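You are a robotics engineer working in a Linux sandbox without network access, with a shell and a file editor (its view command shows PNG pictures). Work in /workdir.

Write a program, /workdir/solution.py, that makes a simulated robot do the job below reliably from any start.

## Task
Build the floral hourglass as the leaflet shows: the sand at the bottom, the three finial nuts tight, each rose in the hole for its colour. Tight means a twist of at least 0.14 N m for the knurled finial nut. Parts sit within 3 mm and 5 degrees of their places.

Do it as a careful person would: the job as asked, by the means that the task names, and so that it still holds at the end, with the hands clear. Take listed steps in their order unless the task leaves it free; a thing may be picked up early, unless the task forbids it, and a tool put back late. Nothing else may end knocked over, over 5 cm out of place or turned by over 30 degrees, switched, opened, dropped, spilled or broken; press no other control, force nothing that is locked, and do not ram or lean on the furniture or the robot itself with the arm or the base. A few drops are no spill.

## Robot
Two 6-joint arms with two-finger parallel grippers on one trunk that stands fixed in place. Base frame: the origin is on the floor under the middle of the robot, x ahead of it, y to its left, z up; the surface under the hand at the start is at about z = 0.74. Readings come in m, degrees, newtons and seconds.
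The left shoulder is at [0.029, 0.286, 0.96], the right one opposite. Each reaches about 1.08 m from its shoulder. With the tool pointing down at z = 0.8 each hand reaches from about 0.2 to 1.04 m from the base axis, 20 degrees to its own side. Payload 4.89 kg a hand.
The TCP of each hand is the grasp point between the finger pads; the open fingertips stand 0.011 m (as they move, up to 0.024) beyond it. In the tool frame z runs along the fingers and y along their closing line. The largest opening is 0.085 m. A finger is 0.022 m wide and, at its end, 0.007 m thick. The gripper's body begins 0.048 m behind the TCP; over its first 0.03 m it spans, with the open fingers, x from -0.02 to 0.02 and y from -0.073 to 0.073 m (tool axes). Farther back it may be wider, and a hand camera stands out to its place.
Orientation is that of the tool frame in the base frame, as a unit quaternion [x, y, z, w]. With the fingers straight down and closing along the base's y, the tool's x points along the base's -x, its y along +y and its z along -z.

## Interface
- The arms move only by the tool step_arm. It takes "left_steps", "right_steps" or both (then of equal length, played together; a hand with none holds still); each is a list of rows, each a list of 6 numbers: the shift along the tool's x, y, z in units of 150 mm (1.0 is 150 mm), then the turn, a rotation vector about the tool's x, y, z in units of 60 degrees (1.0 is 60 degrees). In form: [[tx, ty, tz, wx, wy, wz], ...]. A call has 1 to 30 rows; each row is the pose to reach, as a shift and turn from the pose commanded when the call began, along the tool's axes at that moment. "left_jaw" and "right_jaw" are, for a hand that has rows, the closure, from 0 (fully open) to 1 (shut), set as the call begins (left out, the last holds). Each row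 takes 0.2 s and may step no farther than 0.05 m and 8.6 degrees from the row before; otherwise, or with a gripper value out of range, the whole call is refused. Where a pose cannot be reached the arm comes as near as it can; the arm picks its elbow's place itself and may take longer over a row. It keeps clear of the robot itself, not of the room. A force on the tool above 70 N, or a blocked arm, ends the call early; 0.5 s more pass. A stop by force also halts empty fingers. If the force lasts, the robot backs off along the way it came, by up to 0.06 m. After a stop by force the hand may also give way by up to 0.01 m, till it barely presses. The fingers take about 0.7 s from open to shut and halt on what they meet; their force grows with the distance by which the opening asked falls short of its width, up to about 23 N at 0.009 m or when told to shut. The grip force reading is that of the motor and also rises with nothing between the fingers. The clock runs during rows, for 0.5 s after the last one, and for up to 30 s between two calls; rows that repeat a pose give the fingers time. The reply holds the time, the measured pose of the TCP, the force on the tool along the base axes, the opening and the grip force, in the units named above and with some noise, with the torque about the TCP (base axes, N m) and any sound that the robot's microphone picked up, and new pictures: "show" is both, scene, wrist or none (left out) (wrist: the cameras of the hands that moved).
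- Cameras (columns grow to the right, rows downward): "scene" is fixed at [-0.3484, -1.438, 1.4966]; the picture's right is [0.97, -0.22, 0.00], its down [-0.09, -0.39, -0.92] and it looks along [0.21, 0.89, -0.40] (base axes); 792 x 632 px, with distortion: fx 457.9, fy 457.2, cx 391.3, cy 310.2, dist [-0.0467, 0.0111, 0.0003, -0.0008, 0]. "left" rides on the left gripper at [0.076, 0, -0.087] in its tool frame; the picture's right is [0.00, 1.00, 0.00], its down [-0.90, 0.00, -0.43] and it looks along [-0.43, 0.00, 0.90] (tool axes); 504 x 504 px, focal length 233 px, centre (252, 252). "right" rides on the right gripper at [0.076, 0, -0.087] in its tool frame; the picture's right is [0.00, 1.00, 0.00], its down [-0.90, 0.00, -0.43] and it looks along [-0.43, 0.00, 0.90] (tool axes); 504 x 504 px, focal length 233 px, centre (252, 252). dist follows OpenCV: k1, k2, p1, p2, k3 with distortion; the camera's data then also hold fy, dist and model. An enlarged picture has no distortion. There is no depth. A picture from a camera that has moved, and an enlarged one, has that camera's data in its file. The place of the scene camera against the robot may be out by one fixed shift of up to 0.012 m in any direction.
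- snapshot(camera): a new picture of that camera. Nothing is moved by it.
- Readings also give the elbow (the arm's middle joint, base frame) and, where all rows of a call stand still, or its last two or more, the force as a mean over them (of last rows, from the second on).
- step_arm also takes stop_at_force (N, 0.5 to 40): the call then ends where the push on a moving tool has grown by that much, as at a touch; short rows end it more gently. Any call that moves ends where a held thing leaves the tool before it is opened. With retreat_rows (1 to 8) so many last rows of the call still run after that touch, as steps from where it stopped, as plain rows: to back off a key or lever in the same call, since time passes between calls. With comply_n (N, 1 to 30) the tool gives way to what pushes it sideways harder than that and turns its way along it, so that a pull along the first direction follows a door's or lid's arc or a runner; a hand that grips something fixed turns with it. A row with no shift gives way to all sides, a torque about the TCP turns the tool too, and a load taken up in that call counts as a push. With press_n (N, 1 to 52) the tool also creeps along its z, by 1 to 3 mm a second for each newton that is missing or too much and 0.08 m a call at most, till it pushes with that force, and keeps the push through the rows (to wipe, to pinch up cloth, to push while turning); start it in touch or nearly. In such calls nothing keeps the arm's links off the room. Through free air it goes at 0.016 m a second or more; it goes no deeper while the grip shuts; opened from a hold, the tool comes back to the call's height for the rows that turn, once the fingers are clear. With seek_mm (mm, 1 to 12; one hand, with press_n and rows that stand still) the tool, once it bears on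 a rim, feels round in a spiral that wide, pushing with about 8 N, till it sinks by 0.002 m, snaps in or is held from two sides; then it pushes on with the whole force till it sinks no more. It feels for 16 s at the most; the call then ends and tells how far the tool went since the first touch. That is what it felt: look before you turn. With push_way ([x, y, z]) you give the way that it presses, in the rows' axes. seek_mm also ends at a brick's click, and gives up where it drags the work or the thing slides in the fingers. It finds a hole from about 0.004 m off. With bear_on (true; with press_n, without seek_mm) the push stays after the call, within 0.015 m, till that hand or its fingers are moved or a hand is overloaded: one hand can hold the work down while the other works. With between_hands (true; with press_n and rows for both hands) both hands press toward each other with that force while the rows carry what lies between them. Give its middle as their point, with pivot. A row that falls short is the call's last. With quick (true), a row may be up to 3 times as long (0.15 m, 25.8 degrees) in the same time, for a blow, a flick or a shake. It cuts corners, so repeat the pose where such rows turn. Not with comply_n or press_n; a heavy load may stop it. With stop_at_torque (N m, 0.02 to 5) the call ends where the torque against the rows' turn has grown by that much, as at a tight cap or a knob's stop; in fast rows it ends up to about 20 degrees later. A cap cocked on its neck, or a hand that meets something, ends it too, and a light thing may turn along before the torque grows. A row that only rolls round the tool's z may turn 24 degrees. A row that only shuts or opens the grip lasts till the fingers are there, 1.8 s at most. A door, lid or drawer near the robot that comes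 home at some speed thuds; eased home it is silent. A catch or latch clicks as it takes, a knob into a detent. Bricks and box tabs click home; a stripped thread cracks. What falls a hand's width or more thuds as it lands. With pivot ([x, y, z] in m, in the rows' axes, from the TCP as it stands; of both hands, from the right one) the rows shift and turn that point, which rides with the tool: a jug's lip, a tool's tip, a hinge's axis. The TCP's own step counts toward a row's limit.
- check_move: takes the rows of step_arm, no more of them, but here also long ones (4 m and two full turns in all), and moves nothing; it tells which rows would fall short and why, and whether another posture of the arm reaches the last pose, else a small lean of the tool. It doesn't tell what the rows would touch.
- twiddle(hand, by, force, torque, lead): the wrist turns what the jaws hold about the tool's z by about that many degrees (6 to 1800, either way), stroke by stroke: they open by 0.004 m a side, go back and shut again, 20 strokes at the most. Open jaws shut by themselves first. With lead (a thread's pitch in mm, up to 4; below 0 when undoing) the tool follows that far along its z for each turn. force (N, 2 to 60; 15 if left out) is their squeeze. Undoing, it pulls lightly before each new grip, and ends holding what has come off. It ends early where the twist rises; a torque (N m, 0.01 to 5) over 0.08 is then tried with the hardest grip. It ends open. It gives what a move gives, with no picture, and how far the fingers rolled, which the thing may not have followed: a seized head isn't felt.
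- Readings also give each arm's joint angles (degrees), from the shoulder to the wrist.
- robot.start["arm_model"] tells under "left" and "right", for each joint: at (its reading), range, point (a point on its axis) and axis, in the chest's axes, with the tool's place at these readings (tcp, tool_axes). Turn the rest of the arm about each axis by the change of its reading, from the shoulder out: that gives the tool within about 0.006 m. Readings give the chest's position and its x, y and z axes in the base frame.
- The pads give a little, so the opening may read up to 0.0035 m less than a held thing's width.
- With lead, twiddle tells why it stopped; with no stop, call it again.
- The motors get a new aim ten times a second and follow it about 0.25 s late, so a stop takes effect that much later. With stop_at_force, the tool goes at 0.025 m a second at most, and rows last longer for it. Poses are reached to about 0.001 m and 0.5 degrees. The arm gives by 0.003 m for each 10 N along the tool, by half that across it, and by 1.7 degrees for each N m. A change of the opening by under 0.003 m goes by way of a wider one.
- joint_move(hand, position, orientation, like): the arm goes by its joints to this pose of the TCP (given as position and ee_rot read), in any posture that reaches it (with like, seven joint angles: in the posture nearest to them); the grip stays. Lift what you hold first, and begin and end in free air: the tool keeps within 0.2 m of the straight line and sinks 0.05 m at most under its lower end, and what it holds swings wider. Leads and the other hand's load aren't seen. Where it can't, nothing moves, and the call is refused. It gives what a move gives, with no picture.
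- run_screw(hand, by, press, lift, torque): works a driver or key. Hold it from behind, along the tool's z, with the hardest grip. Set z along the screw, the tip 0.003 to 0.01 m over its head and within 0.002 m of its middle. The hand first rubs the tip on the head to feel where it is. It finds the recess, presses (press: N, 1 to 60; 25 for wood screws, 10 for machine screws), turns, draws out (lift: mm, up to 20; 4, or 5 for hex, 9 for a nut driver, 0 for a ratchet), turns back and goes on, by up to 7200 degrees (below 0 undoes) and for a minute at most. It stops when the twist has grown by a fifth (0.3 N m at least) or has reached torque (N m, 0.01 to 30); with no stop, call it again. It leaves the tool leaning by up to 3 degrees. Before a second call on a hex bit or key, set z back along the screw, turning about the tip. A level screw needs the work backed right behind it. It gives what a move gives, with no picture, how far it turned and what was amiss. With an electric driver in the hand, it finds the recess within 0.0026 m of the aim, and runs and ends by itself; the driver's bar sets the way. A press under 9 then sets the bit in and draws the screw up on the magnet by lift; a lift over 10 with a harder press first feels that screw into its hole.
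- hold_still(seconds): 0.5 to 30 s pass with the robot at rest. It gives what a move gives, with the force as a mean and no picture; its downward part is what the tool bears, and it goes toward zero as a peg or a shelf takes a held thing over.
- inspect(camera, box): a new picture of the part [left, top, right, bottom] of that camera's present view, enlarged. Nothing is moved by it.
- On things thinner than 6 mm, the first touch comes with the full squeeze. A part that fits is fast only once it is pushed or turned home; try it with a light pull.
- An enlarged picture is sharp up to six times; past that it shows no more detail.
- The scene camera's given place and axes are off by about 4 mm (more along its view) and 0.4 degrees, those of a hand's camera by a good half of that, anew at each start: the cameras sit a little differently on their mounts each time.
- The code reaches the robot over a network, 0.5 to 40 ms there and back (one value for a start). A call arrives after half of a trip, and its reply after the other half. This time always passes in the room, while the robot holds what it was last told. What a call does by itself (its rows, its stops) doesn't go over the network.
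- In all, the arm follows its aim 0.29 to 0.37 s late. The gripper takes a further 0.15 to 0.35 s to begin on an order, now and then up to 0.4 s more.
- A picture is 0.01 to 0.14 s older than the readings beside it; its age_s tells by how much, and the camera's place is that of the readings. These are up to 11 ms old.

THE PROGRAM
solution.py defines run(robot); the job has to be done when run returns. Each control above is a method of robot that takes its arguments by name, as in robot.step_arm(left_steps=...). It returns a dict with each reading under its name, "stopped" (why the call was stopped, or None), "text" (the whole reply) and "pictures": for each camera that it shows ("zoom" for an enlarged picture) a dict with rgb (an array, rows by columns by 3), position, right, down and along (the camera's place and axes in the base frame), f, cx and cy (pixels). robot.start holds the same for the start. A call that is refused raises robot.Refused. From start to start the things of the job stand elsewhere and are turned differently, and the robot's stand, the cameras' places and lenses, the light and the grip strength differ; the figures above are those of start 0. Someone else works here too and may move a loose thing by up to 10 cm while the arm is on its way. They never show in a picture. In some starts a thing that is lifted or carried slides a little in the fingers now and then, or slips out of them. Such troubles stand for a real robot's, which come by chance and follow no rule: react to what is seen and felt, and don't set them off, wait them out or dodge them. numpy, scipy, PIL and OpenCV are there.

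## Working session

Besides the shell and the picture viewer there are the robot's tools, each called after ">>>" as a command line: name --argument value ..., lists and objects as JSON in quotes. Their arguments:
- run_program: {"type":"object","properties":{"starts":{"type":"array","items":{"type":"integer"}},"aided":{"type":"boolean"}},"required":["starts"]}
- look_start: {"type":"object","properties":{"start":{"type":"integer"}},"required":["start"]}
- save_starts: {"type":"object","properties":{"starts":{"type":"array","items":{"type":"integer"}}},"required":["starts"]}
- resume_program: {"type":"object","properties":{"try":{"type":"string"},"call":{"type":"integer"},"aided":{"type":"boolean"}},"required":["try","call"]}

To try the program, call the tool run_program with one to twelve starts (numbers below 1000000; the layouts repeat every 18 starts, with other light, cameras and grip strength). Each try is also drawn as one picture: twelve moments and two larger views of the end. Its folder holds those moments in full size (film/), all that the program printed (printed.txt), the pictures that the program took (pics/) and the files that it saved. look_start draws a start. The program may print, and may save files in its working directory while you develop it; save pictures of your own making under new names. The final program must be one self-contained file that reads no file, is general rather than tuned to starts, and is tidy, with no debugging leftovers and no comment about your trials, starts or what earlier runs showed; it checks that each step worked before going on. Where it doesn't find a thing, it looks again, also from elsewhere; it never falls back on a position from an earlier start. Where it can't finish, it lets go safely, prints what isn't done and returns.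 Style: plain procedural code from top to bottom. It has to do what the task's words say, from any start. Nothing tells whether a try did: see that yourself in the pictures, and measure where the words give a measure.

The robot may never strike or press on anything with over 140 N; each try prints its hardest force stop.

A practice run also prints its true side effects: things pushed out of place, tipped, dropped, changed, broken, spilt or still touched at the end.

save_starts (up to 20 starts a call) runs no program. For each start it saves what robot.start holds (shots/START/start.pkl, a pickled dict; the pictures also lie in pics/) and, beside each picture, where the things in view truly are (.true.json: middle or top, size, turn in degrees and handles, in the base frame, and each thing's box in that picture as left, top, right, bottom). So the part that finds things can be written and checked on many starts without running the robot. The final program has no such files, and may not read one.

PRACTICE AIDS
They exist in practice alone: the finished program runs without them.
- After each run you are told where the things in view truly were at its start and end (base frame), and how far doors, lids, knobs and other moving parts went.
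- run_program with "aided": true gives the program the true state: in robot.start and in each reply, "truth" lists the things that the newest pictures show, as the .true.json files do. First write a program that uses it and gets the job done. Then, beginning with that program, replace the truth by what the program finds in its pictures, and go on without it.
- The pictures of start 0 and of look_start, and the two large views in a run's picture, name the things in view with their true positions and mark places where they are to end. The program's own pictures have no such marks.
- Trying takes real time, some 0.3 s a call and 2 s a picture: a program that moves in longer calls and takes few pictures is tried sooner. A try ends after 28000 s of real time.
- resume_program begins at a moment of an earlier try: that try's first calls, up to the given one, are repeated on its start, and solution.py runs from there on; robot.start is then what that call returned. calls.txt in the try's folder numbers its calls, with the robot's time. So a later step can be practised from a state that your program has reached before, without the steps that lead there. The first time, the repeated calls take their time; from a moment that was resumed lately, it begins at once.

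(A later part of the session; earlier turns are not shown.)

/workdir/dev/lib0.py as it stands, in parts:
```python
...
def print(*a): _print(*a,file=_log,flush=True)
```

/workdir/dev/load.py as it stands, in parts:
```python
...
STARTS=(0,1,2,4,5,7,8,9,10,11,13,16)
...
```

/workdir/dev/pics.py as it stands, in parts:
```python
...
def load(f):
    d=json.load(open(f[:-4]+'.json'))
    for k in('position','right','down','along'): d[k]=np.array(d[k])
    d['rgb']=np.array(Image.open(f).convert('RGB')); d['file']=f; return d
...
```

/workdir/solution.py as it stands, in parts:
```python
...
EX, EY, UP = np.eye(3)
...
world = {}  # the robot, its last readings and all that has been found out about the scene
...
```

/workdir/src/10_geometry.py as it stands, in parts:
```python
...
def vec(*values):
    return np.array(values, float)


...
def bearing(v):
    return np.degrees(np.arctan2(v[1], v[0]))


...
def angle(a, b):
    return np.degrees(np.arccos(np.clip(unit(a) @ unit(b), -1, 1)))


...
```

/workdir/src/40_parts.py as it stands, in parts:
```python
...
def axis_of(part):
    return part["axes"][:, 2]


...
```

```bash
cd /workdir; cat src/20_pictures.py src/30_base.py
```

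```text
# ---------------------------------------------------------------- pictures

def make_view(picture, hand, reply):
    """A picture as lightness, magenta and warmth, with its camera and where both grippers were."""
    rgb = cv2.GaussianBlur(np.asarray(picture["rgb"], np.float32), (0, 0), 0.7)
    u, _, v = np.linalg.svd([picture["right"], picture["down"], picture["along"]])
    view = {"image": np.log(rgb + 8) @ OPPONENT, "hand": hand, "fields": {},
            "red_clipped": (rgb[..., 0] > 249) & (rgb[..., 1] < 215),
            "given": (1000 * np.asarray(picture["position"], float), u @ v, picture["f"]),
            "middle": vec(picture["cx"], picture["cy"]) - 0.5,
            "grippers": [(*tool_pose(reply, h), 1000 * reply[h + "_finger_gap"]) for h in HANDS]}
    view["rgb"] = picture["rgb"]  #D
    return aim(view)


def tool_pose(reply, hand):
    position = 1000 * np.array(reply[hand + "_position"]) + world["mount"][hand][7:]
    return position, Rotation.from_quat(reply[hand + "_ee_rot"]).as_matrix()


def aim(view):
    """Apply the camera's measured errors (shift, turn, focal scale, the arm's own offset) to a view."""
    eye, axes, focal = view["given"]
    error = world["mount"][view["hand"]]
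    view["eye"] = eye + error[:3] @ axes + error[7:]
    view["axes"] = turn_by(error[3:6]).T @ axes
    view["focal"] = focal * (1 + error[6])
    return view


def project(view, points):
    local = (points - view["eye"]) @ view["axes"].T
    return view["middle"] + view["focal"] * local[..., :2] / np.maximum(local[..., 2:], 1)


def pixels_per_mm(view, point):
    return view["focal"] / np.maximum((point - view["eye"]) @ view["axes"][2], 1)


def rays(view, uv):
    local = (uv - view["middle"]) / view["focal"]
    return local @ view["axes"][:2] + view["axes"][2]


def in_frame(view, uv, margin=3):
    rows, columns = view["image"].shape[:2]
    return (uv > margin).all(-1) & (uv < vec(columns, rows) - 1 - margin).all(-1)


def sample(image, uv):
    """Picture values at a two-dimensional array of pixel places."""
    return cv2.remap(image, np.ascontiguousarray(uv, np.float32), None, cv2.INTER_LINEAR,
                     borderMode=cv2.BORDER_REPLICATE)


def hidden(view, points):
    """Which points have a part of a gripper between them and the camera."""
    blocked = np.zeros(len(points), bool)
    for hand, (position, axes, gap) in zip(HANDS, view["grippers"]):
        low, high = gripper_boxes(gap)
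        if hand == view["hand"]:
            low, high = low[:FINGER_BOXES], high[:FINGER_BOXES]
        eye = (view["eye"] - position) @ axes
        way = ((points - position) @ axes - eye)[:, None]
        way = np.where(np.abs(way) < 1e-6, 1e-6, way)
        a, b = (low - eye) / way, (high - eye) / way
        enter, leave = np.minimum(a, b).max(-1), np.maximum(a, b).min(-1)
        blocked |= ((enter < leave) & (enter < 1) & (leave > 0)).any(-1)
    return blocked


def ramp(x, zero, one):
    return np.clip((x - zero) / (one - zero), 0, 1)


def field(view, colour):
    """A picture that is about one higher on that colour than beside it."""
    if colour not in view["fields"]:
        light, magenta, warmth = np.moveaxis(view["image"] - world["cast"][view["hand"]], -1, 0)
        value = COLOURS[colour](light, magenta, warmth)
        if colour in ("orange", "pink", "sleeve"):
            lost = np.float32(0.18) * view["red_clipped"]
            value = np.maximum(value, COLOURS[colour](light, magenta + lost, warmth + lost))
        view["fields"][colour] = np.ascontiguousarray(value, np.float32)
    return view["fields"][colour]


def find_edges(view, points, normals, colour, reach):
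    """Along each normal, the offset in pixels to the edge of that colour, and how clear it is (0 to 1)."""
    uv = project(view, points)
    steps = np.arange(-reach - 4, reach + 5)
    line = uv[:, None] + steps[:, None] * normals[:, None]
    side = normals[:, None, ::-1] * vec(1, -1)
    values = sum(sample(view["image"], line + k * side) for k in (-1, 0, 1)) / 3
    values = np.dstack([np.exp((values[..., 0] - 5) * 0.8) / 0.8, values[..., 1:] * 1.5])
    slope = length(values[:, 4:-2] - values[:, 2:-4])
    level = sample(field(view, colour), line)
    drop = np.clip(level[:, 1:-5] - level[:, 5:-1], 0, 0.6) / 0.6
    is_peak = (slope[:, 1:-1] >= slope[:, :-2]) & (slope[:, 1:-1] > slope[:, 2:])
    clear = (slope / (slope + 0.04) * drop)[:, 1:-1] * is_peak
    best = np.argmax(clear * np.exp(-0.5 * (steps[4:-4] / reach) ** 2), 1)
    rows = np.arange(len(uv))
    before, peak, after = (slope[rows, best + k] for k in range(3))
    offset = best - reach + np.clip(0.5 * (after - before) / np.maximum(2 * peak - before - after, 1e-6), -1, 1)
    return offset, clear[rows, best] * in_frame(view, uv + offset[:, None] * normals)


def pull_directions(view, points, normals):
    """How each point's picture moves along its normal (pixels) when the point moves (mm)."""
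    local = (points - view["eye"]) @ view["axes"].T
    depth = local[:, 2:]
    inward = -(normals * local[:, :2]).sum(1, keepdims=True) / depth
    return view["focal"] / depth * np.hstack([normals, inward]) @ view["axes"]


def outline(view, corners, count):
    """Evenly spaced points on the silhouette of a convex body, with their outward normals in the picture."""
    uv = project(view, corners)
    order = cv2.convexHull(uv.astype(np.float32), returnPoints=False)[:, 0]
    order = np.append(order, order[0])
    sides = np.diff(uv[order], axis=0)
    run = np.append(0, np.cumsum(length(sides) + 1e-9))
    at = (np.arange(count) + 0.5) * run[-1] / count
    k = np.searchsorted(run, at) - 1
    share = ((at - run[k]) / (run[k + 1] - run[k]))[:, None]
    points = corners[order[k]] * (1 - share) + corners[order[k + 1]] * share
    return points, unit(sides[k, ::-1] * vec(1, -1))


def visible(view, edges):
    """Of edges (points, normals, colour), the stretches inside the picture and not behind a gripper."""
    points = np.vstack([edge[0] for edge in edges])
    keep = in_frame(view, project(view, points), 6) & ~hidden(view, points)
    keeps = np.split(keep, np.cumsum([len(edge[0]) for edge in edges]))
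    return [(p[k], n[k], colour) for (p, n, colour), k in zip(edges, keeps) if k.any()]
# ---------------------------------------------------------------- the marble base and the cameras' errors

def flatten(view, image, plane):
    """The picture laid onto a grid of points, and where it holds."""
    uv = project(view, plane)
    return sample(image, uv), in_frame(view, uv) & (uv[..., 1] < view["middle"][1] + FREE_VIEW * view["focal"])


def spot_base(views):
    """Find the bright oblong outline of the base anywhere on the table."""
    cell = 3.0
    plane = grid(np.arange(200, 1050, cell), np.arange(-600, 600, cell), TABLE_Z + BOARD_THICK + BASE_THICK)
    slopes, count = np.zeros((2, *plane.shape[:2]), np.float32), 0
    for view in views:
        light, valid = flatten(view, field(view, "light"), plane)
        slope = np.array(np.gradient(cv2.GaussianBlur(light, (0, 0), 1.2)))
        slopes += valid * slope / (np.hypot(*slope) + 0.02)
        count = count + valid
    slopes /= np.maximum(count, 1)
    points, normals = stadium(200)
    best = 0.45
    for yaw in range(-90, 90, 3):
        axes = turn(UP, yaw)
        i, j = np.round(points @ axes.T / cell).astype(int).T[:2] + 50
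        score = 0
        for k in range(2):
            kernel = np.zeros((101, 101), np.float32)
            np.add.at(kernel, (i, j), -(normals @ axes.T)[:, k] / len(points))
            score = score + cv2.filter2D(slopes[k], -1, kernel, borderType=cv2.BORDER_CONSTANT)
        if score.max() > best:
            best = score.max()
            world["base"], world["base_axes"] = plane.reshape(-1, 3)[score.argmax()], axes
    log("base", best, world.get("base"))  #D
    return best > 0.45


def measure_cast(views):
    """Each camera's colour cast, from the board round the base."""
    points, normals = stadium(100)
    around = on_base(points + vec(22, 30, 38)[:, None, None] * normals - BASE_THICK * UP)
    for hand in HANDS:
        found = [flatten(view, view["image"], around) for view in views if view["hand"] == hand]
        values = np.vstack([value[valid] for value, valid in found])
        if len(values):
            world["cast"][hand] = np.median(values, 0)


def base_edges(view, fine):
    """The base's edges as a view should show them: (points, normals, colour) for each."""
    edges = [(*outline(view, on_base(stadium(160)[0]), 120), "light")]
    if fine:
        for eyelet in EYELETS:
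            edges.append((*outline(view, on_base(rings([(0, EYELET_HOLE)], eyelet, UP)), 16), "dark"))
        for rod in RODS:
            points, normals = outline(view, on_base(rings([(0, ROD_RADIUS), (ROD_TOP, ROD_RADIUS)], rod, UP)), 60)
            height = from_base(points)[:, 2]
            keep = (height > 10) & (height < ROD_TOP - 10)
            edges.append((points[keep], normals[keep], "warm"))
    return visible(view, edges)


def calibrate(views):
    """Fit the base's place and both cameras' mounting errors to the base's edges; the share that agrees."""
    spread = np.r_[[50, 50, 2, 1], [2, 2, 4, 0.005, 0.005, 0.005, 0.003, 0.5, 0.5, 0.5] * 2]
    start = world["base"].copy()
    for reach in (20, 14, 8, 6, 4, 3, 2, 2, 2):
        state = np.r_[world["base"] - start, 0, world["mount"]["left"], world["mount"]["right"]]
        normal_matrix, pull, agree = np.diag(spread ** -2.0), -state / spread ** 2, []
        for view in views:
            for points, normals, colour in base_edges(view, reach < 8):
                offset, clear = find_edges(view, points, normals, colour, reach)
                way = pull_directions(view, points, normals)
                first = 4 + 10 * HANDS.index(view["hand"])
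                rows = np.zeros((len(points), 24))
                rows[:, :3] = way
                rows[:, 3] = np.cross(points - world["base"], way)[:, 2]
                rows[:, first:first + 3] = -way @ view["axes"].T
                rows[:, first + 3:first + 6] = -np.cross(points - view["eye"], way) @ view["axes"].T
                rows[:, first + 6] = ((project(view, points) - view["middle"]) * normals).sum(1)
                rows[:, first + 7:first + 10] = -way
                weight = clear / (1 + (offset / (0.25 * reach)) ** 2) ** 2 / (0.25 * reach) ** 2
                normal_matrix += rows.T @ (rows * weight[:, None])
                pull += rows.T @ (offset * weight)
                if colour != "light":
                    agree.extend((clear > 0.2) & (np.abs(offset) < 1.2))
        step = np.linalg.solve(normal_matrix, pull)
        world["base"] = world["base"] + step[:3]
        world["base_axes"] = turn_by(step[3] * UP) @ world["base_axes"]
        for k, hand in enumerate(HANDS):
            world["mount"][hand] = world["mount"][hand] + step[4 + 10 * k:14 + 10 * k]
        for view in views:
            aim(view)
    log("calibrated", np.mean(agree), world["base"], bearing(world["base_axes"][:, 0]), [world["mount"][h] * [1, 1, 1, 57, 57, 57, 100, 1, 1, 1] for h in HANDS])  #D
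    return np.mean(agree)
```

```bash
cd /workdir; cat src/40_parts.py src/45_scene.py
```

```text
# ---------------------------------------------------------------- fitting a part to pictures

def make_part(kind, centre, tilt=0, side=0):
    """A part whose axis (the last of its axes) leans by `tilt` toward the bearing `side`."""
    return {"kind": kind, "centre": centre, "axes": turn(UP, side) @ turn(EY, tilt)}


def axis_of(part):
    return part["axes"][:, 2]


def body(kind):
    """The profile of all of a part that can be touched."""
    return GLASS_BODY if kind == "glass" else sorted(sum((profile for _, profile in SHAPES[kind]), []))


def hull_points(part):
    return rings(body(part["kind"]), part["centre"], axis_of(part), 24)


def outside_of(view, edge, front):
    """The stretch of an edge that a view shows outside another, closed one."""
    points, normals, colour = edge
    keep = ((project(view, points)[:, None] - project(view, front[0])) * front[1]).sum(-1).max(1) > 0
    return points[keep], normals[keep], colour


def part_edges(view, part, count=40):
    """The edges that a view should show of a part: (points, normals, colour) for each."""
    kind, centre, axis = part["kind"], part["centre"], axis_of(part)
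    facing = unit(view["eye"] - centre) @ axis
    pieces = sorted(SHAPES[kind], key=lambda piece: -facing * piece[1][0][0])
    edges = [(*outline(view, rings(profile, centre, axis), count), colour) for colour, profile in pieces]
    edges[1:] = [outside_of(view, edge, edges[0]) for edge in edges[1:]]
    marks = [(*outline(view, rings([(place, radius)], centre, axis), count // 2), colour)
             for place, radius, colour, limit in MARKS.get(kind, ()) if facing / limit > 1]
    if kind in ROSES:
        for k, edge in enumerate(edges):
            points, normals, colour = outside_of(view, edge, marks[0]) if marks else edge
            place = (points - centre) @ axis
            keep = place < -9 if colour == "stem" else place > -3
            edges[k] = points[keep], normals[keep], colour
    if part.get("holes"):
        for rod in RODS:
            hole = rings([(PLATE_TOP, PLATE_HOLE)], centre + part["axes"] @ rod, axis)
            marks.append((*outline(view, hole, count // 2), "dark"))
    return visible(view, edges + marks)


def agreement(views, part, shifts, band):
    """How well the views show the part (1 at best) at each shift: its colour just inside its edges, not outside."""
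    scores = []
    for view in views:
        edges = part_edges(view, part)
        count = sum(len(edge[0]) for edge in edges)
        if count < 12:
            continue
        scale = pixels_per_mm(view, part["centre"])
        moved = (project(view, part["centre"] + shifts) - project(view, part["centre"]))[:, None]
        total = 0
        for points, normals, colour in edges:
            width = min(band, 1.8) if colour in ("stem", "dark") else max(band, 1.5 * ROUGHNESS.get(colour, 0))
            uv, out = project(view, points) + moved, normals * max(width * scale, 1.8)
            drop = sample(field(view, colour), uv - out) - sample(field(view, colour), uv + out)
            total = total + np.clip(drop, -1, 1).sum(1)
        scores.append(total / (count + 8))
    return np.mean(scores, 0) if scores else np.zeros(len(shifts))


def refine(views, part, reach, place_spread=(5, 5, 5), turn_spread=(10, 10, 10), frame=np.eye(3)):
    """Move a part onto the edges in the views. The spreads say how far it may be off along and about `frame`."""
    stiffness = np.zeros((6, 6))
    stiffness[:3, :3] = frame @ np.diag(np.asarray(place_spread, float) ** -2) @ frame.T
    stiffness[3:, 3:] = frame @ np.diag(np.radians(turn_spread) ** -2) @ frame.T
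    total = np.zeros(6)
    for span in np.geomspace(reach, 0.6, 6):
        normal_matrix, pull = stiffness.copy(), -stiffness @ total
        for view in views:
            scale = pixels_per_mm(view, part["centre"])
            for points, normals, colour in part_edges(view, part, 60):
                pixels = int(max(2, scale * max(span, 1.5 * ROUGHNESS.get(colour, 0))) + 0.5)
                offset, clear = find_edges(view, points, normals, colour, pixels)
                way = pull_directions(view, points, normals)
                rows = np.hstack([way, np.cross(points - part["centre"], way)])
                weight = clear / (1 + (offset / (0.6 * pixels)) ** 2) ** 2 / (0.6 * pixels) ** 2
                normal_matrix += rows.T @ (rows * weight[:, None])
                pull += rows.T @ (offset * weight)
        step = np.linalg.solve(normal_matrix, pull)
        total += step
        part = dict(part, centre=part["centre"] + step[:3], axes=turn_by(step[3:]) @ part["axes"])
    return dict(part, score=quality(views, part))


def quality(views, part):
    """How sure it is that the part is there (1 at best): clear edges right on its outline and its colour within."""
    scores = []
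    for view in views:
        scale, hits = pixels_per_mm(view, part["centre"]), []
        for points, normals, colour in part_edges(view, part):
            slack = 0.9 + scale * ROUGHNESS.get(colour, 0.35)
            offset, clear = find_edges(view, points, normals, colour, int(1.5 * slack + 1))
            hits.extend(ramp(clear, 0.1, 0.4) / (1 + (offset / slack) ** 4))
        if len(hits) >= 12:
            profile = coloured_piece(part["kind"])
            rim = outline(view, rings(profile, part["centre"], axis_of(part)), 20)[0]
            inside = np.vstack([rim + share * (rim.mean(0) - rim) for share in (0.3, 0.5)])
            inside = inside[in_frame(view, project(view, inside)) & ~hidden(view, inside)]
            colour = sample(field(view, part["kind"]), project(view, inside)[None]).mean() if len(inside) else 0
            scores.append(np.sum(hits) / (len(hits) + 3) * ramp(colour, 0.1, 0.5))
    return float(np.average(sorted(scores), weights=np.linspace(1, 2, len(scores)))) if scores else 0.0


def coloured_piece(kind):
    return SHAPES[kind][-1 if kind == "plate" else 0][1]


def shift_grid(reach, step, heights=(0,)):
    run = np.arange(-reach, reach + step / 2, step)
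    return np.vstack([grid(run, run, z).reshape(-1, 3) for z in heights])


def best_guess(views, guesses, shifts, band):
    """Of several guesses at a part, each at all shifts, the one that the views show best."""
    scores = np.array([agreement(views, guess, shifts, band) for guess in guesses])
    k, j = np.unravel_index(scores.argmax(), scores.shape)
    return dict(guesses[k], centre=guesses[k]["centre"] + shifts[j], score=scores[k, j])


def turn_to_holes(views, plate):
    """Turn the plate about its axis until its three holes are where the views show them."""
    guesses = [dict(plate, holes=True, axes=plate["axes"] @ turn(UP, a)) for a in range(-60, 60, 3)]
    return refine(views, best_guess(views, guesses, np.zeros((1, 3)), 2), 2, turn_spread=(0.3, 0.3, 10))


def fit_resting(views, kind, spot):
    """The best fit of a part that rests with the middle of its coloured piece near a spot, or None."""
    views = [view for view in views if in_frame(view, project(view, spot), 10) and not hidden(view, spot[None])[0]]
    if len(views) < 2:
        return None
    views = sorted(views, key=lambda view: angle(view["eye"] - spot, UP))[:6]
    middle = np.mean(coloured_piece(kind), 0)[0]
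    shifts = shift_grid(12, 2, (-4, 0, 4, 10) if kind in ("cup", "plate") else (-4, 0, 4))
    fits = []
    for tilt in RESTING_TILTS.get(kind, (0,)):
        guesses = []
        for side in range(0, 180 if kind in REVERSIBLE else 360, 15) if tilt % 180 else (0,):
            guess = make_part(kind, spot, tilt, side)
            lift = ground(spot[None])[0] - hull_points(guess)[:, 2].min()
            guesses.append(dict(guess, centre=spot - middle * axis_of(guess) * vec(1, 1, 0) + lift * UP))
        guess = best_guess(views[:4], guesses, shifts, 2.2)
        if guess["score"] > 0.25:
            fit = refine(views, guess, 4, turn_spread=(10, 10, 10) if tilt % 180 else (0.3, 0.3, 1))
            fits.append(as_resting(turn_to_holes(views, fit) if kind == "plate" else fit))
    return max(fits, key=lambda fit: fit["score"], default=None)


def as_resting(part):
    """Mark a fit down where it floats over the ground or sinks into it, and a little where it lies askew."""
    points = hull_points(part)
    height = (points[:, 2] - ground(points)).min()
    miss = max(-height, height - STANDS.get(part["kind"], 0))
    askew = part["kind"] in ("bead", "nut") and abs(axis_of(part)[2]) < 0.95
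    return dict(part, score=part["score"] * (1 - 0.5 * ramp(miss, 2.5, 10)) - 0.08 * askew)


def likely_spots(views, kind, plane):
    """Places over a grid of ground points where the views agree on a part's look, the likeliest first."""
    radius = np.max(coloured_piece(kind), 0)[1] / CELL
    best = 0
    for height in SPOT_HEIGHTS.get(kind, (12,)):
        total, count = 0, 0
        for view in views:
            value, valid = flatten(view, field(view, kind), plane + height * UP)
            if kind == "bead":
                light = flatten(view, field(view, "light"), plane + height * UP)[0]
                spot = roundness(-light / 1.5, 0, 5 / CELL) if height > 12 else roundness(light, 0.6 * radius, 1.2 * radius)
                value = spot * ramp(cv2.blur(value, (9, 9)), 0.2, 0.5)
            total, count = total + value * valid, count + valid
        best = np.maximum(best, total / np.maximum(count, 2))
    best = cv2.GaussianBlur(best, (0, 0), 0.5 if kind == "bead" else radius / 2.5)
    peaks = (best == ndimage.maximum_filter(best, int(max(1.5 * radius, 7)) | 1)) & (best > 0.35)
    labels, count = ndimage.label(peaks)
    cells = [tuple(np.round(cell).astype(int)) for cell in ndimage.center_of_mass(peaks, labels, range(1, count + 1))]
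    return [plane[cell] + 12 * UP for cell in sorted(cells, key=lambda cell: -best[cell])]


def roundness(image, inner, outer):
    """For each pixel, whether the picture is higher at the inner radius than at the outer on all sides (1 if so)."""
    drops = []
    for x, y, _ in heading(np.arange(0, 360, 45.0)):
        inside, outside = (np.roll(image, (round(x * r), round(y * r)), (0, 1)) for r in (inner, outer))
        drops.append(np.clip(inside - outside, 0, 1))
    return (np.min(drops, 0) + np.mean(drops, 0) ** 3) / 2
# ---------------------------------------------------------------- the scene

def ground(points):
    """The height of the table, the board or the marble base under each point."""
    local = from_base(points)
    on_marble = np.hypot(local[..., 0], np.maximum(np.abs(local[..., 1]) - BASE_STRAIGHT, 0)) < BASE_RADIUS + 1
    low, high = world["board"]
    on_board = (local[..., :2] > low).all(-1) & (local[..., :2] < high).all(-1)
    return world["base"][2] - np.where(on_marble, 0, np.where(on_board, BASE_THICK, BASE_THICK + BOARD_THICK))


def ground_grid(low, high):
    """Points on the ground over a rectangle of the base's frame."""
    plane = on_base(grid(np.arange(low[0], high[0], CELL), np.arange(low[1], high[1], CELL), 0))
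    plane[..., 2] = ground(plane)
    return plane


def find_board(views):
    """The rectangle of the board under the base: where its warm rim ends on each side."""
    runs = np.arange(-300, 300, CELL), np.arange(-600, 600, CELL)
    total, count = 0, 0
    for view in views:
        value, valid = flatten(view, field(view, "warm"), on_base(grid(*runs, -BASE_THICK)))
        total = total + valid * np.clip(np.gradient(cv2.GaussianBlur(value, (0, 0), 1)), -0.3, 0.3)
        count = count + valid
    slope = total / np.maximum(count, 2)
    slopes = np.median(slope[0][:, np.abs(runs[1]) < 300], 1), np.median(slope[1][np.abs(runs[0]) < 100], 0)
    world["board"] = np.array([[run[np.argmax(-side * rise * (side * run > own + 15))] for run, rise, own
                                in zip(runs, slopes, (BASE_RADIUS, BASE_STRAIGHT + BASE_RADIUS))] for side in (-1, 1)])
    log("board", world["board"].ravel())  #D


def raised_points(triple):
    """Points above the table on which three neighbouring views agree, by trying one height after another."""
    first, view, last = triple
    rows = int(view["middle"][1] + FREE_VIEW * view["focal"])
    way = rays(view, np.dstack(np.meshgrid(np.arange(view["image"].shape[1]), np.arange(rows))))
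    way /= -way[..., 2:]
    details = []
    for each in triple:
        light = cv2.GaussianBlur(each["image"][..., 0], (0, 0), 0.6)
        details.append(np.tanh((light - cv2.GaussianBlur(light, (0, 0), 2)) / 0.1))
    own = details[1][:rows]
    table = world["base"][2] - BASE_THICK - BOARD_THICK
    drops = 1 / np.linspace(1 / (view["eye"][2] - table + 900), 1 / 140, 170)
    corners = way[[0, 0, -1, -1], [0, -1, -1, 0]]
    costs = np.zeros((len(drops), *own.shape), np.float32)
    for k, drop in enumerate(drops):
        points = view["eye"] + drop * corners
        for each, detail in ((first, details[0]), (last, details[2])):
            warp = cv2.getPerspectiveTransform(*(np.float32(project(v, points)) for v in (each, view)))
            seen = cv2.warpPerspective(detail[:rows], warp, own.shape[::-1], borderValue=2)
            costs[k] += cv2.blur((seen - own) ** 2, (5, 5))
    best, least = costs.argmin(0), costs.min(0)
    for k in range(len(drops)):
        costs[k][np.abs(best - k) < 5] = np.inf
    energy = cv2.blur(own ** 2, (5, 5))
    sure = (energy > 0.02) & (least < 0.5 * energy) & (least < 0.45 * costs.min(0))
    points = view["eye"] + (way * drops[best][..., None])[sure]
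    return points[points[:, 2] > table + 22]


def find_surroundings(triples):
    """Columns of spheres under all that is tall and large round the board."""
    points = np.vstack([raised_points(triple) for triple in triples])
    points = points[ground(points) < world["base"][2] - BASE_THICK - 1]
    known = np.vstack([part_spheres(part) for part in world["parts"]] + [np.zeros((1, 4))])
    points = points[cKDTree(known[:, :3]).query(points)[0] > 14]
    points = points[cKDTree(points).query_ball_point(points, 7, return_length=True) >= 10]
    cells, index = np.unique(np.round(points / 9).astype(int), axis=0, return_inverse=True)
    points = np.column_stack([ndimage.mean(points[:, k], index.ravel(), range(len(cells))) for k in range(3)])
    tree = cKDTree(points)
    groups = connected_components(tree.sparse_distance_matrix(tree, 22))[1]
    points = points[np.bincount(groups)[groups] >= 25]
    below = np.vstack([points - drop * UP for drop in (15, 30, 45, 60)])
    below = below[np.unique(np.round(below / 15), axis=0, return_index=True)[1]]
    return spheres(np.vstack([points, below[below[:, 2] > ground(below)]]), 5)


def part_spheres(part):
    """Small spheres all over a part."""
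    if part["kind"] in ("pin", "stub"):
        place, radius = body(part["kind"])[-1]
        return spheres(part["centre"] + np.outer(np.arange(place - 1.7, -place - 1, -3), UP), radius + 0.3)
    profile = np.array(body(part["kind"]), float)
    profile = np.vstack([profile[0] * (1, 0), profile, profile[-1] * (1, 0)])
    run = np.append(0, np.cumsum(length(np.diff(profile, axis=0))))
    spacing = 7 if profile[:, 1].max() > 22 else 4.5
    at = np.union1d(np.arange(0, run[-1], spacing), run if len(run) < 13 else run[[1, -2]])
    circles = zip(np.interp(at, run, profile[:, 0]), np.interp(at, run, profile[:, 1]))
    return spheres(np.vstack([rings([c], part["centre"], axis_of(part), int(6.3 * c[1] / spacing) + 1) for c in circles]), 0.3)


def overlap(a, b):
    """Whether two fits take up the same room."""
    for one, two in ((a, b), (b, a)):
        middle = one["centre"] + np.mean(coloured_piece(one["kind"]), 0)[0] * axis_of(one)
        local = (middle - two["centre"]) @ two["axes"]
        place, radius = np.array(body(two["kind"])).T
        reach = radius.max() if two["kind"] == "plate" else np.interp(local[2], place, radius)
        if place[0] - 12 < local[2] < place[-1] + 5 and length(local[:2]) < reach + 1:
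            return True
    return False


def spot_parts(views, kinds, low, high):
    """All fair fits of these kinds within a rectangle of the base's frame, the best first."""
    plane = ground_grid(low, high)
    fits = []
    for kind in kinds:
        for spot in likely_spots(views, kind, plane)[:2 * COUNTS[kind] + 5]:
            if not any(fit["score"] > 0.75 and overlap(make_part("stub", spot), fit) for fit in fits):
                fit = fit_resting(views, kind, spot)
                if fit and fit["score"] > (0.33 if kind in JOB_KINDS else 0.55):
                    fits.append(fit)
    return sorted(fits, key=lambda fit: -fit["score"] - (fit["kind"] not in ("pin", "stub")))


def take_stock(fits):
    """Add the best fits to the list of parts, as long as some of their kind are unaccounted for."""
    for fit in fits:
        known = world["parts"] + world["placed"]
        in_tower = length(from_base(fit["centre"])[:2]) < 52 and not world["placed"]
        in_eyelet = cdist([from_base(fit["centre"])[:2]], EYELETS[:, :2]).min() < 4
        if sum(part["kind"] == fit["kind"] for part in known) < COUNTS[fit["kind"]] \
                and not in_tower and not in_eyelet and not any(overlap(fit, part) for part in known):
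            world["parts"].append(fit)
            log("  found", desc(fit))  #D
```

```bash
cd /workdir; cat src/50_body.py src/60_motion.py src/70_survey.py; cat build.py dev/debug.py dev/load.py dev/x_scan.py
```

```text
# ---------------------------------------------------------------- the robot's body and free room

def fingertip(gap):
    """How far the fingertips stand beyond the TCP at that opening."""
    return np.sqrt(60 ** 2 - (gap / 2 - 5) ** 2) - 36


def gripper_boxes(gap):
    """Low and high corners of boxes round the gripper, in the tool frame; fingers and palm come first."""
    g, tip = gap / 2, fingertip(gap)
    knuckle = 63 + 0.3 * g
    halves = [(11, g, g + 7, tip - 7, tip), (11, g, g + 13, tip - 38, tip - 7), (14, g, g + 30, tip - 50, tip - 38),
              (18, g, knuckle - 6, -48, tip - 50), (21, 0, knuckle, -92, -48)]
    boxes = [(-x, min(s * y0, s * y1), z0, x, max(s * y0, s * y1), z1) for x, y0, y1, z0, z1 in halves for s in (1, -1)]
    boxes += [(-41, -41, -150, 41, 41, -82), (-58, -21, -124, -29, 21, -80),
              (59, -26, -130, 102, 26, -78), (30, -22, -130, 63, 22, -108)]
    boxes = np.array(boxes, float)
    return boxes[:, :3], boxes[:, 3:]


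def posture(hand, position, axes):
    """The wrist's roll angle and spheres along the arm for a tool pose, or None if it is out of easy reach."""
    shoulder = world["shoulder"][hand]
    offset = -WRIST_OFFSET * np.sign(shoulder[1])
    wrist = position - WRIST_TO_TCP * axes[:, 2]
    out = length((wrist - shoulder)[:2])
    if out < 1.4 * WRIST_OFFSET:
        return None
    ahead = heading(bearing(wrist - shoulder) - np.degrees(np.arcsin(offset / out)))
    aside = vec(-ahead[1], ahead[0], 0)
    link = np.cross(axes[:, 2], aside)
    if length(link) < 0.45:
        return None
    link = unit(link)
    knuckle = wrist - WRIST_LINK * link
    forearm_end = knuckle - offset * aside
    span = forearm_end - shoulder
    if not 190 < length(span) < UPPER_ARM + FOREARM - 18 or span @ ahead < 40:
        return None
    rise = np.arccos((UPPER_ARM ** 2 + span @ span - FOREARM ** 2) / (2 * UPPER_ARM * length(span)))
    elbow = shoulder + UPPER_ARM * turn_by(-rise * aside) @ unit(span)
    roll = np.degrees(np.arctan2(link @ axes[:, 1], -link @ axes[:, 0]))
    centres = np.vstack([wrist + np.outer([70, 30, -20], axes[:, 2]), np.linspace(wrist, knuckle - 15 * link, 3)[1:],
                         np.linspace(knuckle, forearm_end, 3)[1:], np.linspace(forearm_end, elbow, 8)[1:]])
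    if np.abs(centres[:, 1]).max() > SIDE_LIMIT:
        return None
    return roll, spheres(centres, ARM_RADIUS)


def spheres(centres, radius):
    return np.column_stack([centres, np.broadcast_to(radius, len(centres))])


def arm_spheres(hand):
    """Spheres round an arm and its gripper as they stand, with the berth the other arm should give them."""
    position, axes = pose(hand)
    local = vec([0, 45, -5], [0, -45, -5], [0, 45, -60], [0, -45, -60], [-20, 0, -110], [70, 0, -105], [0, 0, -40])
    arm = posture(hand, position, axes)
    found = [spheres(position + local @ axes.T, 40)] + ([arm[1]] if arm else [])
    return np.vstack(found) + vec(0, 0, 0, 30)


def clearance(hand, position, axes, gap, cloud, load=None):
    """The least distance (30 at most) from gripper, load and arm to the cloud of spheres and to what they stand on."""
    arm = posture(hand, position, axes)
    if arm is None or abs(arm[0]) > ROLL_LIMIT:
        return -99.0
    low, high = gripper_boxes(gap)
    if load is not None:
        low, high = np.vstack([low, load.min(0)]), np.vstack([high, load.max(0)])
    corners = position + (low[:, None] + CUBE * (high - low)[:, None]).reshape(-1, 3) @ axes.T
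    least = min(30, (corners[:, 2] - ground(corners)).min(), arm[1][:, 2].min() - ARM_RADIUS - world["base"][2])
    local = (cloud[:, :3] - position) @ axes
    near = (np.maximum(low.min(0) - local, local - high.max(0)).max(1) - cloud[:, 3]) < least
    if near.any():
        outside = np.maximum(low - local[near, None], local[near, None] - high)
        distance = length(np.maximum(outside, 0)) + np.minimum(outside.max(-1), 0)
        least = min(least, (distance.min(1) - cloud[near, 3]).min())
    tall = cloud[cloud[:, 2] + cloud[:, 3] > arm[1][:, 2].min() - ARM_RADIUS - least]
    if len(tall):
        least = min(least, (cdist(arm[1][:, :3], tall[:, :3]).min(0) - tall[:, 3]).min() - ARM_RADIUS)
    return least
# ---------------------------------------------------------------- moving and looking

def call(control, **arguments):
    """Use one of the robot's controls and keep its readings."""
    world["reply"] = getattr(world["robot"], control)(**arguments)
    trace(control, arguments)  #D
    return world["reply"]


def pose(hand):
    return tool_pose(world["reply"], hand)


def opening(hand):
    return 1000 * world["reply"][hand + "_finger_gap"]


def other(hand):
    return HANDS[1 - HANDS.index(hand)]


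def tool_axes(side, lean=0):
    """Fingers down with the camera toward the bearing `side`; the wrist then leans that way."""
    return turn(UP, side) @ turn(EY, lean) @ np.diag([1.0, -1, -1])


def between(hand, start, end, step=47.0, step_angle=8.2):
    """Poses from one pose to another, with the wrist rolling the way that stays within its range."""
    tilt = cv2.Rodrigues(swing(start[1][:, 2], end[1][:, 2]))[0][:, 0]
    rest = (turn_by(tilt) @ start[1]).T @ end[1]
    roll = bearing(rest[:, 0])
    first, last = posture(hand, *start), posture(hand, *end)
    if first and last:
        roll += 360 * round((last[0] - first[0] - roll) / 360)
    count = int(max(length(end[0] - start[0]) / step, np.hypot(np.degrees(length(tilt)), roll) / step_angle)) + 1
    return [(start[0] + t * (end[0] - start[0]), turn_by(t * tilt) @ start[1] @ turn(UP, t * roll))
            for t in np.arange(1, count + 1) / count]


def play(paths, rest=2, gaps=None, **options):
    """Run each hand along its list of poses and let it come to rest; True unless the robot stopped it."""
    count = max(len(path) for path in paths.values()) + rest
    origin = {hand: pose(hand) for hand in paths}
    for hand, gap in (gaps or {}).items():
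        options[hand + "_jaw"] = float(np.clip(1 - gap / OPEN, 0, 1))
    for first in range(0, count, 30):
        for hand, path in paths.items():
            position, axes = origin[hand]
            poses = (path + [path[-1]] * (count - len(path)))[first:first + 30]
            options[hand + "_steps"] = [
                np.r_[(p - position) @ axes / 150, np.degrees(Rotation.from_matrix(axes.T @ r).as_rotvec()) / 60].tolist()
                for p, r in poses]
            origin[hand] = poses[-1]
        if call("step_arm", **options)["stopped"]:
            return False
    return True


def move(hand, position, axes=None, step=47.0, gap=None, **options):
    """Go straight to a pose."""
    start = pose(hand)
    path = between(hand, start, (position, start[1] if axes is None else axes), step)
    return play({hand: path}, gaps=None if gap is None else {hand: gap}, **options)


def shift(hand, by, **options):
    return move(hand, pose(hand)[0] + by, **options)


def set_gap(hand, gap):
    shift(hand, np.zeros(3), gap=gap, rest=0)


def settle(hand, position, axes, within=0.5):
    """Correct the tool until its reading is at the pose."""
    for _ in range(4):
        now, now_axes = pose(hand)
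        if length(now - position) < within and max(map(angle, now_axes.T, axes.T)) < 0.6:
            break
        if not move(hand, position, axes, rest=1):
            return False
        within += 0.1
    return True


def picture(hand, box=None):
    """A view from a hand's camera, whole or of a part enlarged."""
    robot = world["robot"]
    if box is None:
        taken = robot.snapshot(camera=hand)["pictures"][hand]
    else:
        taken = robot.inspect(camera=hand, box=[int(x) for x in box])["pictures"]["zoom"]
    return make_view(taken, hand, world["reply"])


def close_up(hand, point, size):
    """An enlarged view that shows `size` mm round a point."""
    position, axes = pose(hand)
    x, y, depth = CAMERA_AXES @ ((point - position) @ axes - CAMERA_AT)
    scale = FOCAL / max(depth, 1)
    half = np.clip(round(scale * size / 2), 42, 252)
    u, v = np.clip(np.round(252 + scale * vec(x, y)), half, 504 - half)
    return picture(hand, [u - half, v - half, u + half, v + half])


def viewpoint(target, side, distance, slant, lean=0):
    """The tool pose that puts the camera at a distance from the target, `slant` from straight above it."""
    axes = tool_axes(side, lean)
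    eye = target + distance * turn(UP, side) @ turn(EY, slant) @ UP
    return eye - axes @ CAMERA_AT, axes


def roll(hand, degrees, **options):
    """Turn the tool about its own axis only."""
    position, axes = pose(hand)
    count = int(abs(degrees) / 23.5) + 1
    return play({hand: [(position, axes @ turn(UP, degrees * (k + 1) / count)) for k in range(count)]}, **options)


def within_reach(hand, position, axes):
    """The pose, drawn level toward the shoulder as far as the arm needs."""
    back = unit((world["shoulder"][hand] - position) * vec(1, 1, 0))
    for by in range(0, 400, 10):
        if posture(hand, position + by * back, axes):
            return position + by * back, axes
    return position, axes


def move_both(poses):
    """Take both hands to poses high over the table."""
    if not play({hand: between(hand, pose(hand), within_reach(hand, *to)) for hand, to in zip(HANDS, poses)}):
        raise RuntimeError("an arm met something high over the table")
# ---------------------------------------------------------------- taking stock

def begin(robot):
    start = robot.start
    chest = np.array(start["chest position"])
    world.clear()
    world.update(robot=robot, reply=start, parts=[], placed=[], fixed=np.zeros((0, 4)),
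                 shoulder={hand: 1000 * (chest + start["arm_model"][hand]["point"][0]) for hand in HANDS},
                 mount={hand: np.zeros(10) for hand in HANDS}, cast={hand: vec(5, 0, 0.2) for hand in HANDS})


def find_base():
    """Look down from high up, from one place after another, until the base is seen."""
    views = []
    for x, y in ((620, 0), (450, 0), (760, 0), (620, 180), (620, -180)):
        move_both([(vec(x, y + side * 220, TABLE_Z + 400), tool_axes(180, 10)) for side in (1, -1)])
        views += [picture(hand) for hand in HANDS]
        if spot_base(views):
            return
    raise RuntimeError("the marble base is not to be seen")


def scan_table():
    """Views of the whole work area from a grid of places above it."""
    views = []
    for row, x in enumerate((-170, -60, 50)):
        for y in (-170, 0, 170)[::1 - 2 * (row % 2)]:
            move_both([viewpoint(world["base"] + vec(x, y + side * 255, 0), 180, 410, 0, 4 * row) for side in (1, -1)])
            views += [picture(hand, SURVEY_BOX) for hand in HANDS]
    return views


def scan_surroundings():
    """For each hand, three views from places close together of what stands behind and beside the board."""
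    triples = {hand: [] for hand in HANDS}
    for x, y in ((-20, 30), (-20, -30), (-80, -30)):
        move_both([viewpoint(world["base"] + vec(x, y + side * 270, 0), 180, 410, 0, 28) for side in (1, -1)])
        for hand in HANDS:
            triples[hand].append(picture(hand))
    return list(triples.values())


def watch_post(hand, distance=420):
    """Where an idle hand waits: on its own side, with all three rods in view between its fingers."""
    return viewpoint(world["base"] + 80 * UP, 120 if hand == "left" else -120, distance, 65, 20)


def scan_base():
    """Near views of the base from many sides, by each hand in turn."""
    views = []
    for hand, sign in zip(HANDS, (1, -1)):
        middle = world["base"] + 40 * UP
        over = viewpoint(middle, 180 + sign * 100, 250, 18)
        move_both([over if h == hand else watch_post(h) for h in HANDS])
        for k in range(3):
            if k:
                roll(hand, sign * 115)
            views.append(close_up(hand, middle, 220))
        move(hand, *viewpoint(middle, sign * 100, 280, 45, 30))
        views.append(close_up(hand, middle, 220))
        move(hand, *watch_post(hand))
        views.append(close_up(hand, middle, 220))
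    return views
"""python3 build.py final | dev [extra.py ...]"""
import glob,sys,re
text='\n\n'.join(open(f).read() for f in sorted(glob.glob('/workdir/src/*.py')))
if sys.argv[1]=='final':
    text=''.join(l for l in text.splitlines(True) if not l.rstrip().endswith('#D'))
else:
    text+='\n\n'+open('/workdir/dev/debug.py').read()+''.join('\n\n'+open(f).read() for f in sys.argv[2:])
compile(text,'solution.py','exec')
open('/workdir/solution.py','w').write(text); print(len(text.splitlines()),'lines')
import pickle, time
np.set_printoptions(precision=1, suppress=True, linewidth=250)
_log = open('log.txt', 'w')
_views = open('views.pkl', 'wb')
_n = {'view': 0, 'call': 0}
def log(*a):
    t = world['reply']['clock'] if 'reply' in world else 0
    print('%6.1f' % t, *[round(float(x), 2) if isinstance(x, (float, np.floating)) else x for x in a], file=_log, flush=True)
def trace(control, a):
    r = world['reply']; _n['call'] += 1
    for h in HANDS:
        if h + '_steps' in a or a.get('hand') == h:
            log('      .', _n['call'], h[0], len(a.get(h + '_steps', [])), {k: (round(v, 2) if isinstance(v, float) else v) for k, v in a.items() if 'steps' not in k and k != 'push_way'}, pose(h)[0], 'F', r[h + '_wrist_force'], 'Tz', r[h + '_wrist_torque'][2], 'gap', opening(h), 'j7', r[h + '_joint angles'][-1], r['stopped'] or '',
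                *[(k, v) for k, v in r.items() if not k.startswith(('left', 'right', 'chest', 'clock', 'text', 'pictures', 'truth', 'stopped'))])
_make_view = make_view
def make_view(picture, hand, reply):
    v = _make_view(picture, hand, reply)
    _n['view'] += 1; _n['call'] += 1; v['id'] = _n['view']
    pic = dict(picture); pic['rgb'] = cv2.imencode('.png', np.asarray(picture['rgb']))[1]
    pickle.dump(('view', v['id'], pic, hand, {k: x for k, x in reply.items() if k.startswith(('left', 'right', 'clock'))}), _views); _views.flush()
    log('      v', v['id'], hand[0])
    return v
def dump(tag):
    pickle.dump(('world', tag, {k: v for k, v in world.items() if k not in ('robot', 'reply', 'views')}, {k: x for k, x in world['reply'].items() if k.startswith(('left', 'right', 'clock'))}), _views); _views.flush()
def desc(p): return '%s(%.1f,%.1f,%.1f t%.0f/%.0f s%.2f)'%(p['kind'],*p['centre'],angle(axis_of(p),UP),bearing(axis_of(p)),p.get('score',0))
import glob,sys,pickle,time
sys.path.insert(0,'/workdir')
from mont import mont
import numpy as np
np.set_printoptions(precision=2,suppress=True,linewidth=200)
for _f in sorted(glob.glob('/workdir/src/*.py')):
    exec(compile(open(_f).read(),_f,'exec'))
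def log(*a): print(*[round(float(x),2) if isinstance(x,(float,np.floating)) else x for x in a])
def reset():
    world['mount']={h:np.zeros(10) for h in HANDS}; world['cast']={h:vec(5,0,.2) for h in HANDS}
def old_view(h,p):
    M=np.array([p['right'],p['down'],p['along']]); c=np.array([[0,1,0],[-0.9028,0,-0.43],[-0.43,0,0.9028]])
    R=M.T@c; pos=np.array(p['position'])-R@[0.076,0,-0.087]
    o='left' if h=='right' else 'right'
    r={h+'_position':pos,h+'_ee_rot':Rotation.from_matrix(R).as_quat(),h+'_finger_gap':0.085,o+'_position':[0,0,3],o+'_ee_rot':[0,1,0,0],o+'_finger_gap':0.085}
    return make_view(p,h,r)
def read_run(path):
    """views by id (lazily made) and world dumps"""
    V={};W=[]
    f=open(f'/workdir/runs/{path}/views.pkl','rb')
    while True:
        try: x=pickle.load(f)
        except Exception: break
        if x[0]=='view': V[x[1]]=x[2:]
        else: W.append(x[1:])
    return V,W
def mk(V,i):
    pic,h,r=V[i]; pic=dict(pic); pic['rgb']=cv2.imdecode(pic['rgb'],1); v=make_view(pic,h,r); v['id']=i; return v
def draw(v,parts,box=None,scale=1):
    im=cv2.resize(v['rgb'],None,fx=scale,fy=scale,interpolation=cv2.INTER_CUBIC)
    for p in parts:
        for pts,n,c in part_edges(v,p,60):
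            for a in (project(v,pts)+.5)*scale-.5:
                x,y=np.int32(a.round()); im[y,x]=(0,255,255)
    return im
def crop(v,p,size=160):
    c=project(v,p['centre']); r=pixels_per_mm(v,p['centre'])*(length(hull_points(p)-p['centre']).max()+5); s=size/2/r
    g=(np.arange(size)-size/2)/s; im=sample(v['rgb'],np.dstack(np.meshgrid(g,g))+c).copy()
    for pts,n,_ in part_edges(v,p,60):
        for a in (project(v,pts)-c)*s+size/2:
            x,y=np.clip(np.int32(a.round()),0,size-1); im[y,x]=(0,255,255)
    return im
def desc(p): return '%s(%.1f,%.1f,%.1f t%.0f/%.0f s%.2f)'%(p['kind'],*p['centre'],angle(axis_of(p),UP),bearing(axis_of(p)),p.get('score',0))
KIND={'sand glass':'glass','brass top cup':'cup','fluted pillar sleeve':'sleeve','large pearl bead':'bead','marble top plate':'plate','pink silk rose head':'pink','cream silk rose head':'cream','orange silk rose head':'orange','knurled finial nut':'nut'}
from truthsum import truth as _truth
STARTS=(0,1,2,4,5,7,8,9,10,11,13,16)
def setup(s):
    global log
    V,W=read_run(f'011_start{s}'); world.update(pickle.load(open('/workdir/dev/cal.pkl','rb'))[s]); world.update(parts=[],placed=[],fixed=np.zeros((0,4)))
    S=[mk(V,i) for i in range(3,21)]; l=log; log=lambda *a:0; find_board(S); log=l
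    T=[(KIND[t['name']],np.array(t['centre'])*1000,t['tilt']) for t in _truth(s)]
    if s==10: T+=[('sleeve',vec(262,281,762),0),('bead',vec(276,238,748),0)]
    return V,S,T
def run(robot):
    begin(robot); find_base(); scan_table(); scan_surroundings(); scan_base()
    B=world['base']
    move('left',*within_reach('left',*viewpoint(B+vec(220,60,60),180,330,55,40))); close_up('left',B+vec(220,60,60),400); close_up('left',B+vec(220,-20,10),220)
    dump('end')
```

View /workdir/start0/pics/000_scene.png

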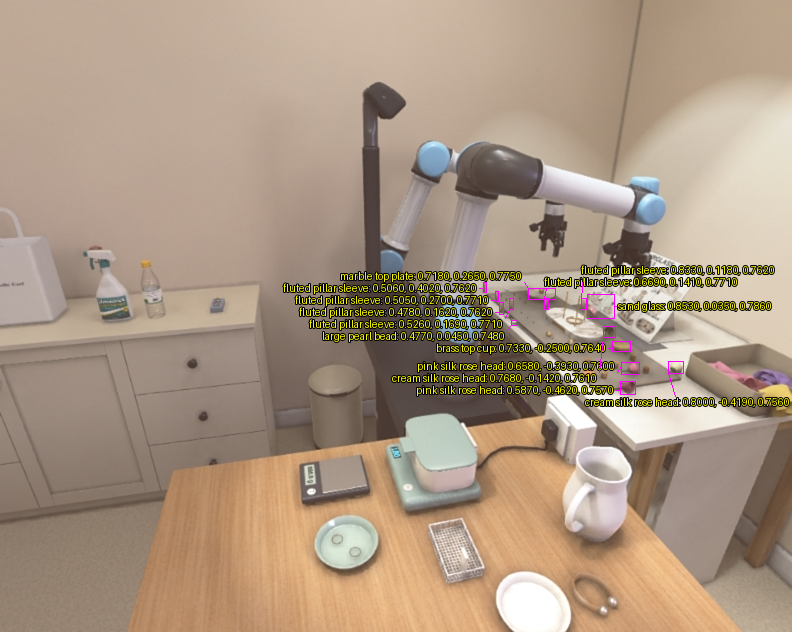

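```bash
cd /workdir; export OMP_NUM_THREADS=1 OPENBLAS_NUM_THREADS=1; cat mont.py; cat truthsum.py; ls runs runs/011_start0; cat > /tmp/a.py <<'E'
exec(open('/workdir/dev/load.py').read())
for s in STARTS:
    w=pickle.load(open(f'/workdir/dev/world{s}.pkl','rb')); world.update(w)
    print(s,'base',world['base'],world['shoulder']['left'])
    print('  ',' '.join('%s(%.0f,%.0f,%.0f t%.0f/%.0f)'%(p['kind'],*(p['centre']-world['base']*vec(1,1,0)),angle(axis_of(p),UP),bearing(axis_of(p))) for p in world['parts'] if p['kind'] in JOB_KINDS and (angle(axis_of(p),UP)>10 or p['kind'] in ('glass',))))
E
python3 /tmp/a.py
```

```text
import sys
from PIL import Image
def mont(files,cols,out='m.png',rot=False,size=None):
    ims=[Image.open(f).convert('RGB') if isinstance(f,str) else Image.fromarray(f) for f in files]
    if rot: ims=[m.rotate(180) for m in ims]
    if size: ims=[m.resize((size,size*m.height//m.width)) for m in ims]
    w,h=ims[0].size; W=Image.new('RGB',(w*cols,h*((len(ims)+cols-1)//cols)))
    for i,m in enumerate(ims): W.paste(m,(w*(i%cols),h*(i//cols)))
    W.save(out)
if __name__=='__main__':
    mont(sys.argv[4:],int(sys.argv[1]),rot=sys.argv[2]=='r',size=int(sys.argv[3]))
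import json,sys,pickle
def truth(s):
    T={}
    for c in ['scene','left','right']:
        for t in json.load(open(f'shots/{s}/pics/000_{c}.true.json'))['things']:
            T[(t['name'],tuple(t.get('centre',t.get('top'))))]=t
    return [T[k] for k in sorted(T)]
if __name__=='__main__':
  for s in map(int,sys.argv[1:]):
    print('START',s)
    last=None
    for t in truth(s):
        n=t['name'].split(); n=n[0][:2]+n[-1][:3]
        if n!=last: print(' |',n,end=' ')
        last=n
        print('(%d,%d,%d t%d)'%(*[round(1000*x) for x in t['centre']],t['tilt']),end='')
    print()
runs:
002_start12
003_start12
004_start9
005_start12
006_start12
007_start18
007_start19
007_start20
007_start21
007_start22
007_start27
008_start12
009_start12
010_start12
010_start3
010_start9
011_start0
011_start1
011_start10
011_start11
011_start13
011_start16
011_start2
011_start4
011_start5
011_start7
011_start8
011_start9

runs/011_start0:
calls.txt
film
film.png
log.txt
pics
printed.txt
solution.py
views.pkl
0 base [678.   -50.04 771.92] [ 60.  420.1 960. ]
   pink(-20,-343,760 t64/-27) pink(-91,-412,756 t79/-91) glass(175,85,786 t59/2) orange(-156,-330,771 t180/-54) cream(89,-93,759 t66/-135) cream(122,-368,758 t70/20)
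1 base [677.95 -50.52 772.16] [ 59.9 419.9 959.9]
   pink(-130,-385,760 t63/48) glass(166,189,792 t48/2) pink(71,-368,771 t180/-51) orange(51,-295,760 t63/-158) cream(30,-430,750 t62/-174) cream(-56,-323,759 t69/179)
2 base [678.06 -50.71 772.01] [ 59.9 420.1 960.1]
   cream(-35,-421,756 t76/-48) glass(173,82,794 t42/-0) pink(64,-296,761 t64/49) pink(-213,-292,750 t68/176) orange(104,-194,771 t180/-10) cream(-190,-36,751 t65/111) nut(-207,-147,749 t88/121)
4 base [678.11 -49.59 771.88] [ 60.  420.  959.9]
   cream(124,-314,755 t75/4) cream(124,-100,755 t76/33) sleeve(-204,167,747 t90/10) pink(47,-349,760 t63/-25) orange(-59,-194,759 t65/155) pink(-169,-420,750 t64/-163) glass(-61,204,801 t0/131)
5 base [677.65 -50.04 772.05] [ 60.  420.1 960. ]
   pink(-157,-248,760 t63/-54) glass(171,162,795 t39/-1) orange(-57,-233,760 t64/125) cream(-207,-384,763 t180/85) pink(213,-309,750 t65/157) cream(132,-55,751 t62/60)
7 base [727.79 -50.46 771.44] [ 60.2 420.  959.9]
   cream(-47,-458,751 t63/-145) pink(-149,-249,771 t180/-121) pink(-87,-285,760 t66/118) cream(-41,-395,760 t64/-11) sleeve(144,310,746 t89/164) orange(110,-88,757 t59/145) glass(119,61,799 t0/96)
8 base [578.06 -50.01 771.71] [ 60.1 419.9 959.9]
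   pink(-127,-51,771 t180/-76) pink(-85,-246,760 t63/32) cream(-189,-365,751 t64/111) orange(-50,-372,771 t180/-49) cream(140,-357,758 t66/15) sleeve(146,278,746 t89/167) glass(-35,179,800 t0/99)
9 base [777.88 -50.08 772.42] [ 60.  419.9 960.1]
   orange(-150,-106,760 t63/-176) cream(26,-431,752 t65/-62) glass(175,141,787 t59/3) cream(-176,-7,761 t63/99) pink(132,-65,751 t61/-68) pink(115,-330,756 t56/-162) nut(-207,-76,748 t121/-147)
10 base [478.2  -50.37 772.17] [ 59.7 420.1 960. ]
   orange(104,-388,760 t67/-6) pink(108,-230,771 t180/-42) pink(-73,-246,760 t64/-173) sleeve(-17,432,746 t92/89) glass(101,184,801 t0/139) cream(-122,-231,760 t64/-21) cream(-139,-403,756 t59/107) bead(-212,-159,749 t92/122)
11 base [677.77 -49.83 772.34] [ 60.  420.  960.1]
   pink(107,-383,774 t180/-96) pink(-35,-358,760 t64/-137) glass(180,109,790 t54/-4) orange(70,-140,771 t180/-40) cream(-43,-215,761 t64/-143) cream(-49,-444,752 t62/57) nut(-211,-188,749 t119/-173)
13 base [678.16 -50.21 772.08] [ 60.  420.1 960. ]
   cream(44,-395,759 t66/-97) pink(124,-226,756 t76/16) cream(-116,-415,755 t77/-102) glass(177,66,791 t51/-0) pink(-29,-230,760 t64/144) orange(-69,-339,760 t65/152)
16 base [677.81 -49.73 771.79] [ 59.9 419.9 960.3]
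   cream(65,-456,749 t65/-72) pink(-190,-352,751 t64/113) cream(33,-320,759 t64/-39) pink(-48,-272,759 t62/35) orange(-110,-432,750 t65/172) glass(-15,204,800 t0/43) sleeve(143,229,746 t91/-0)
```

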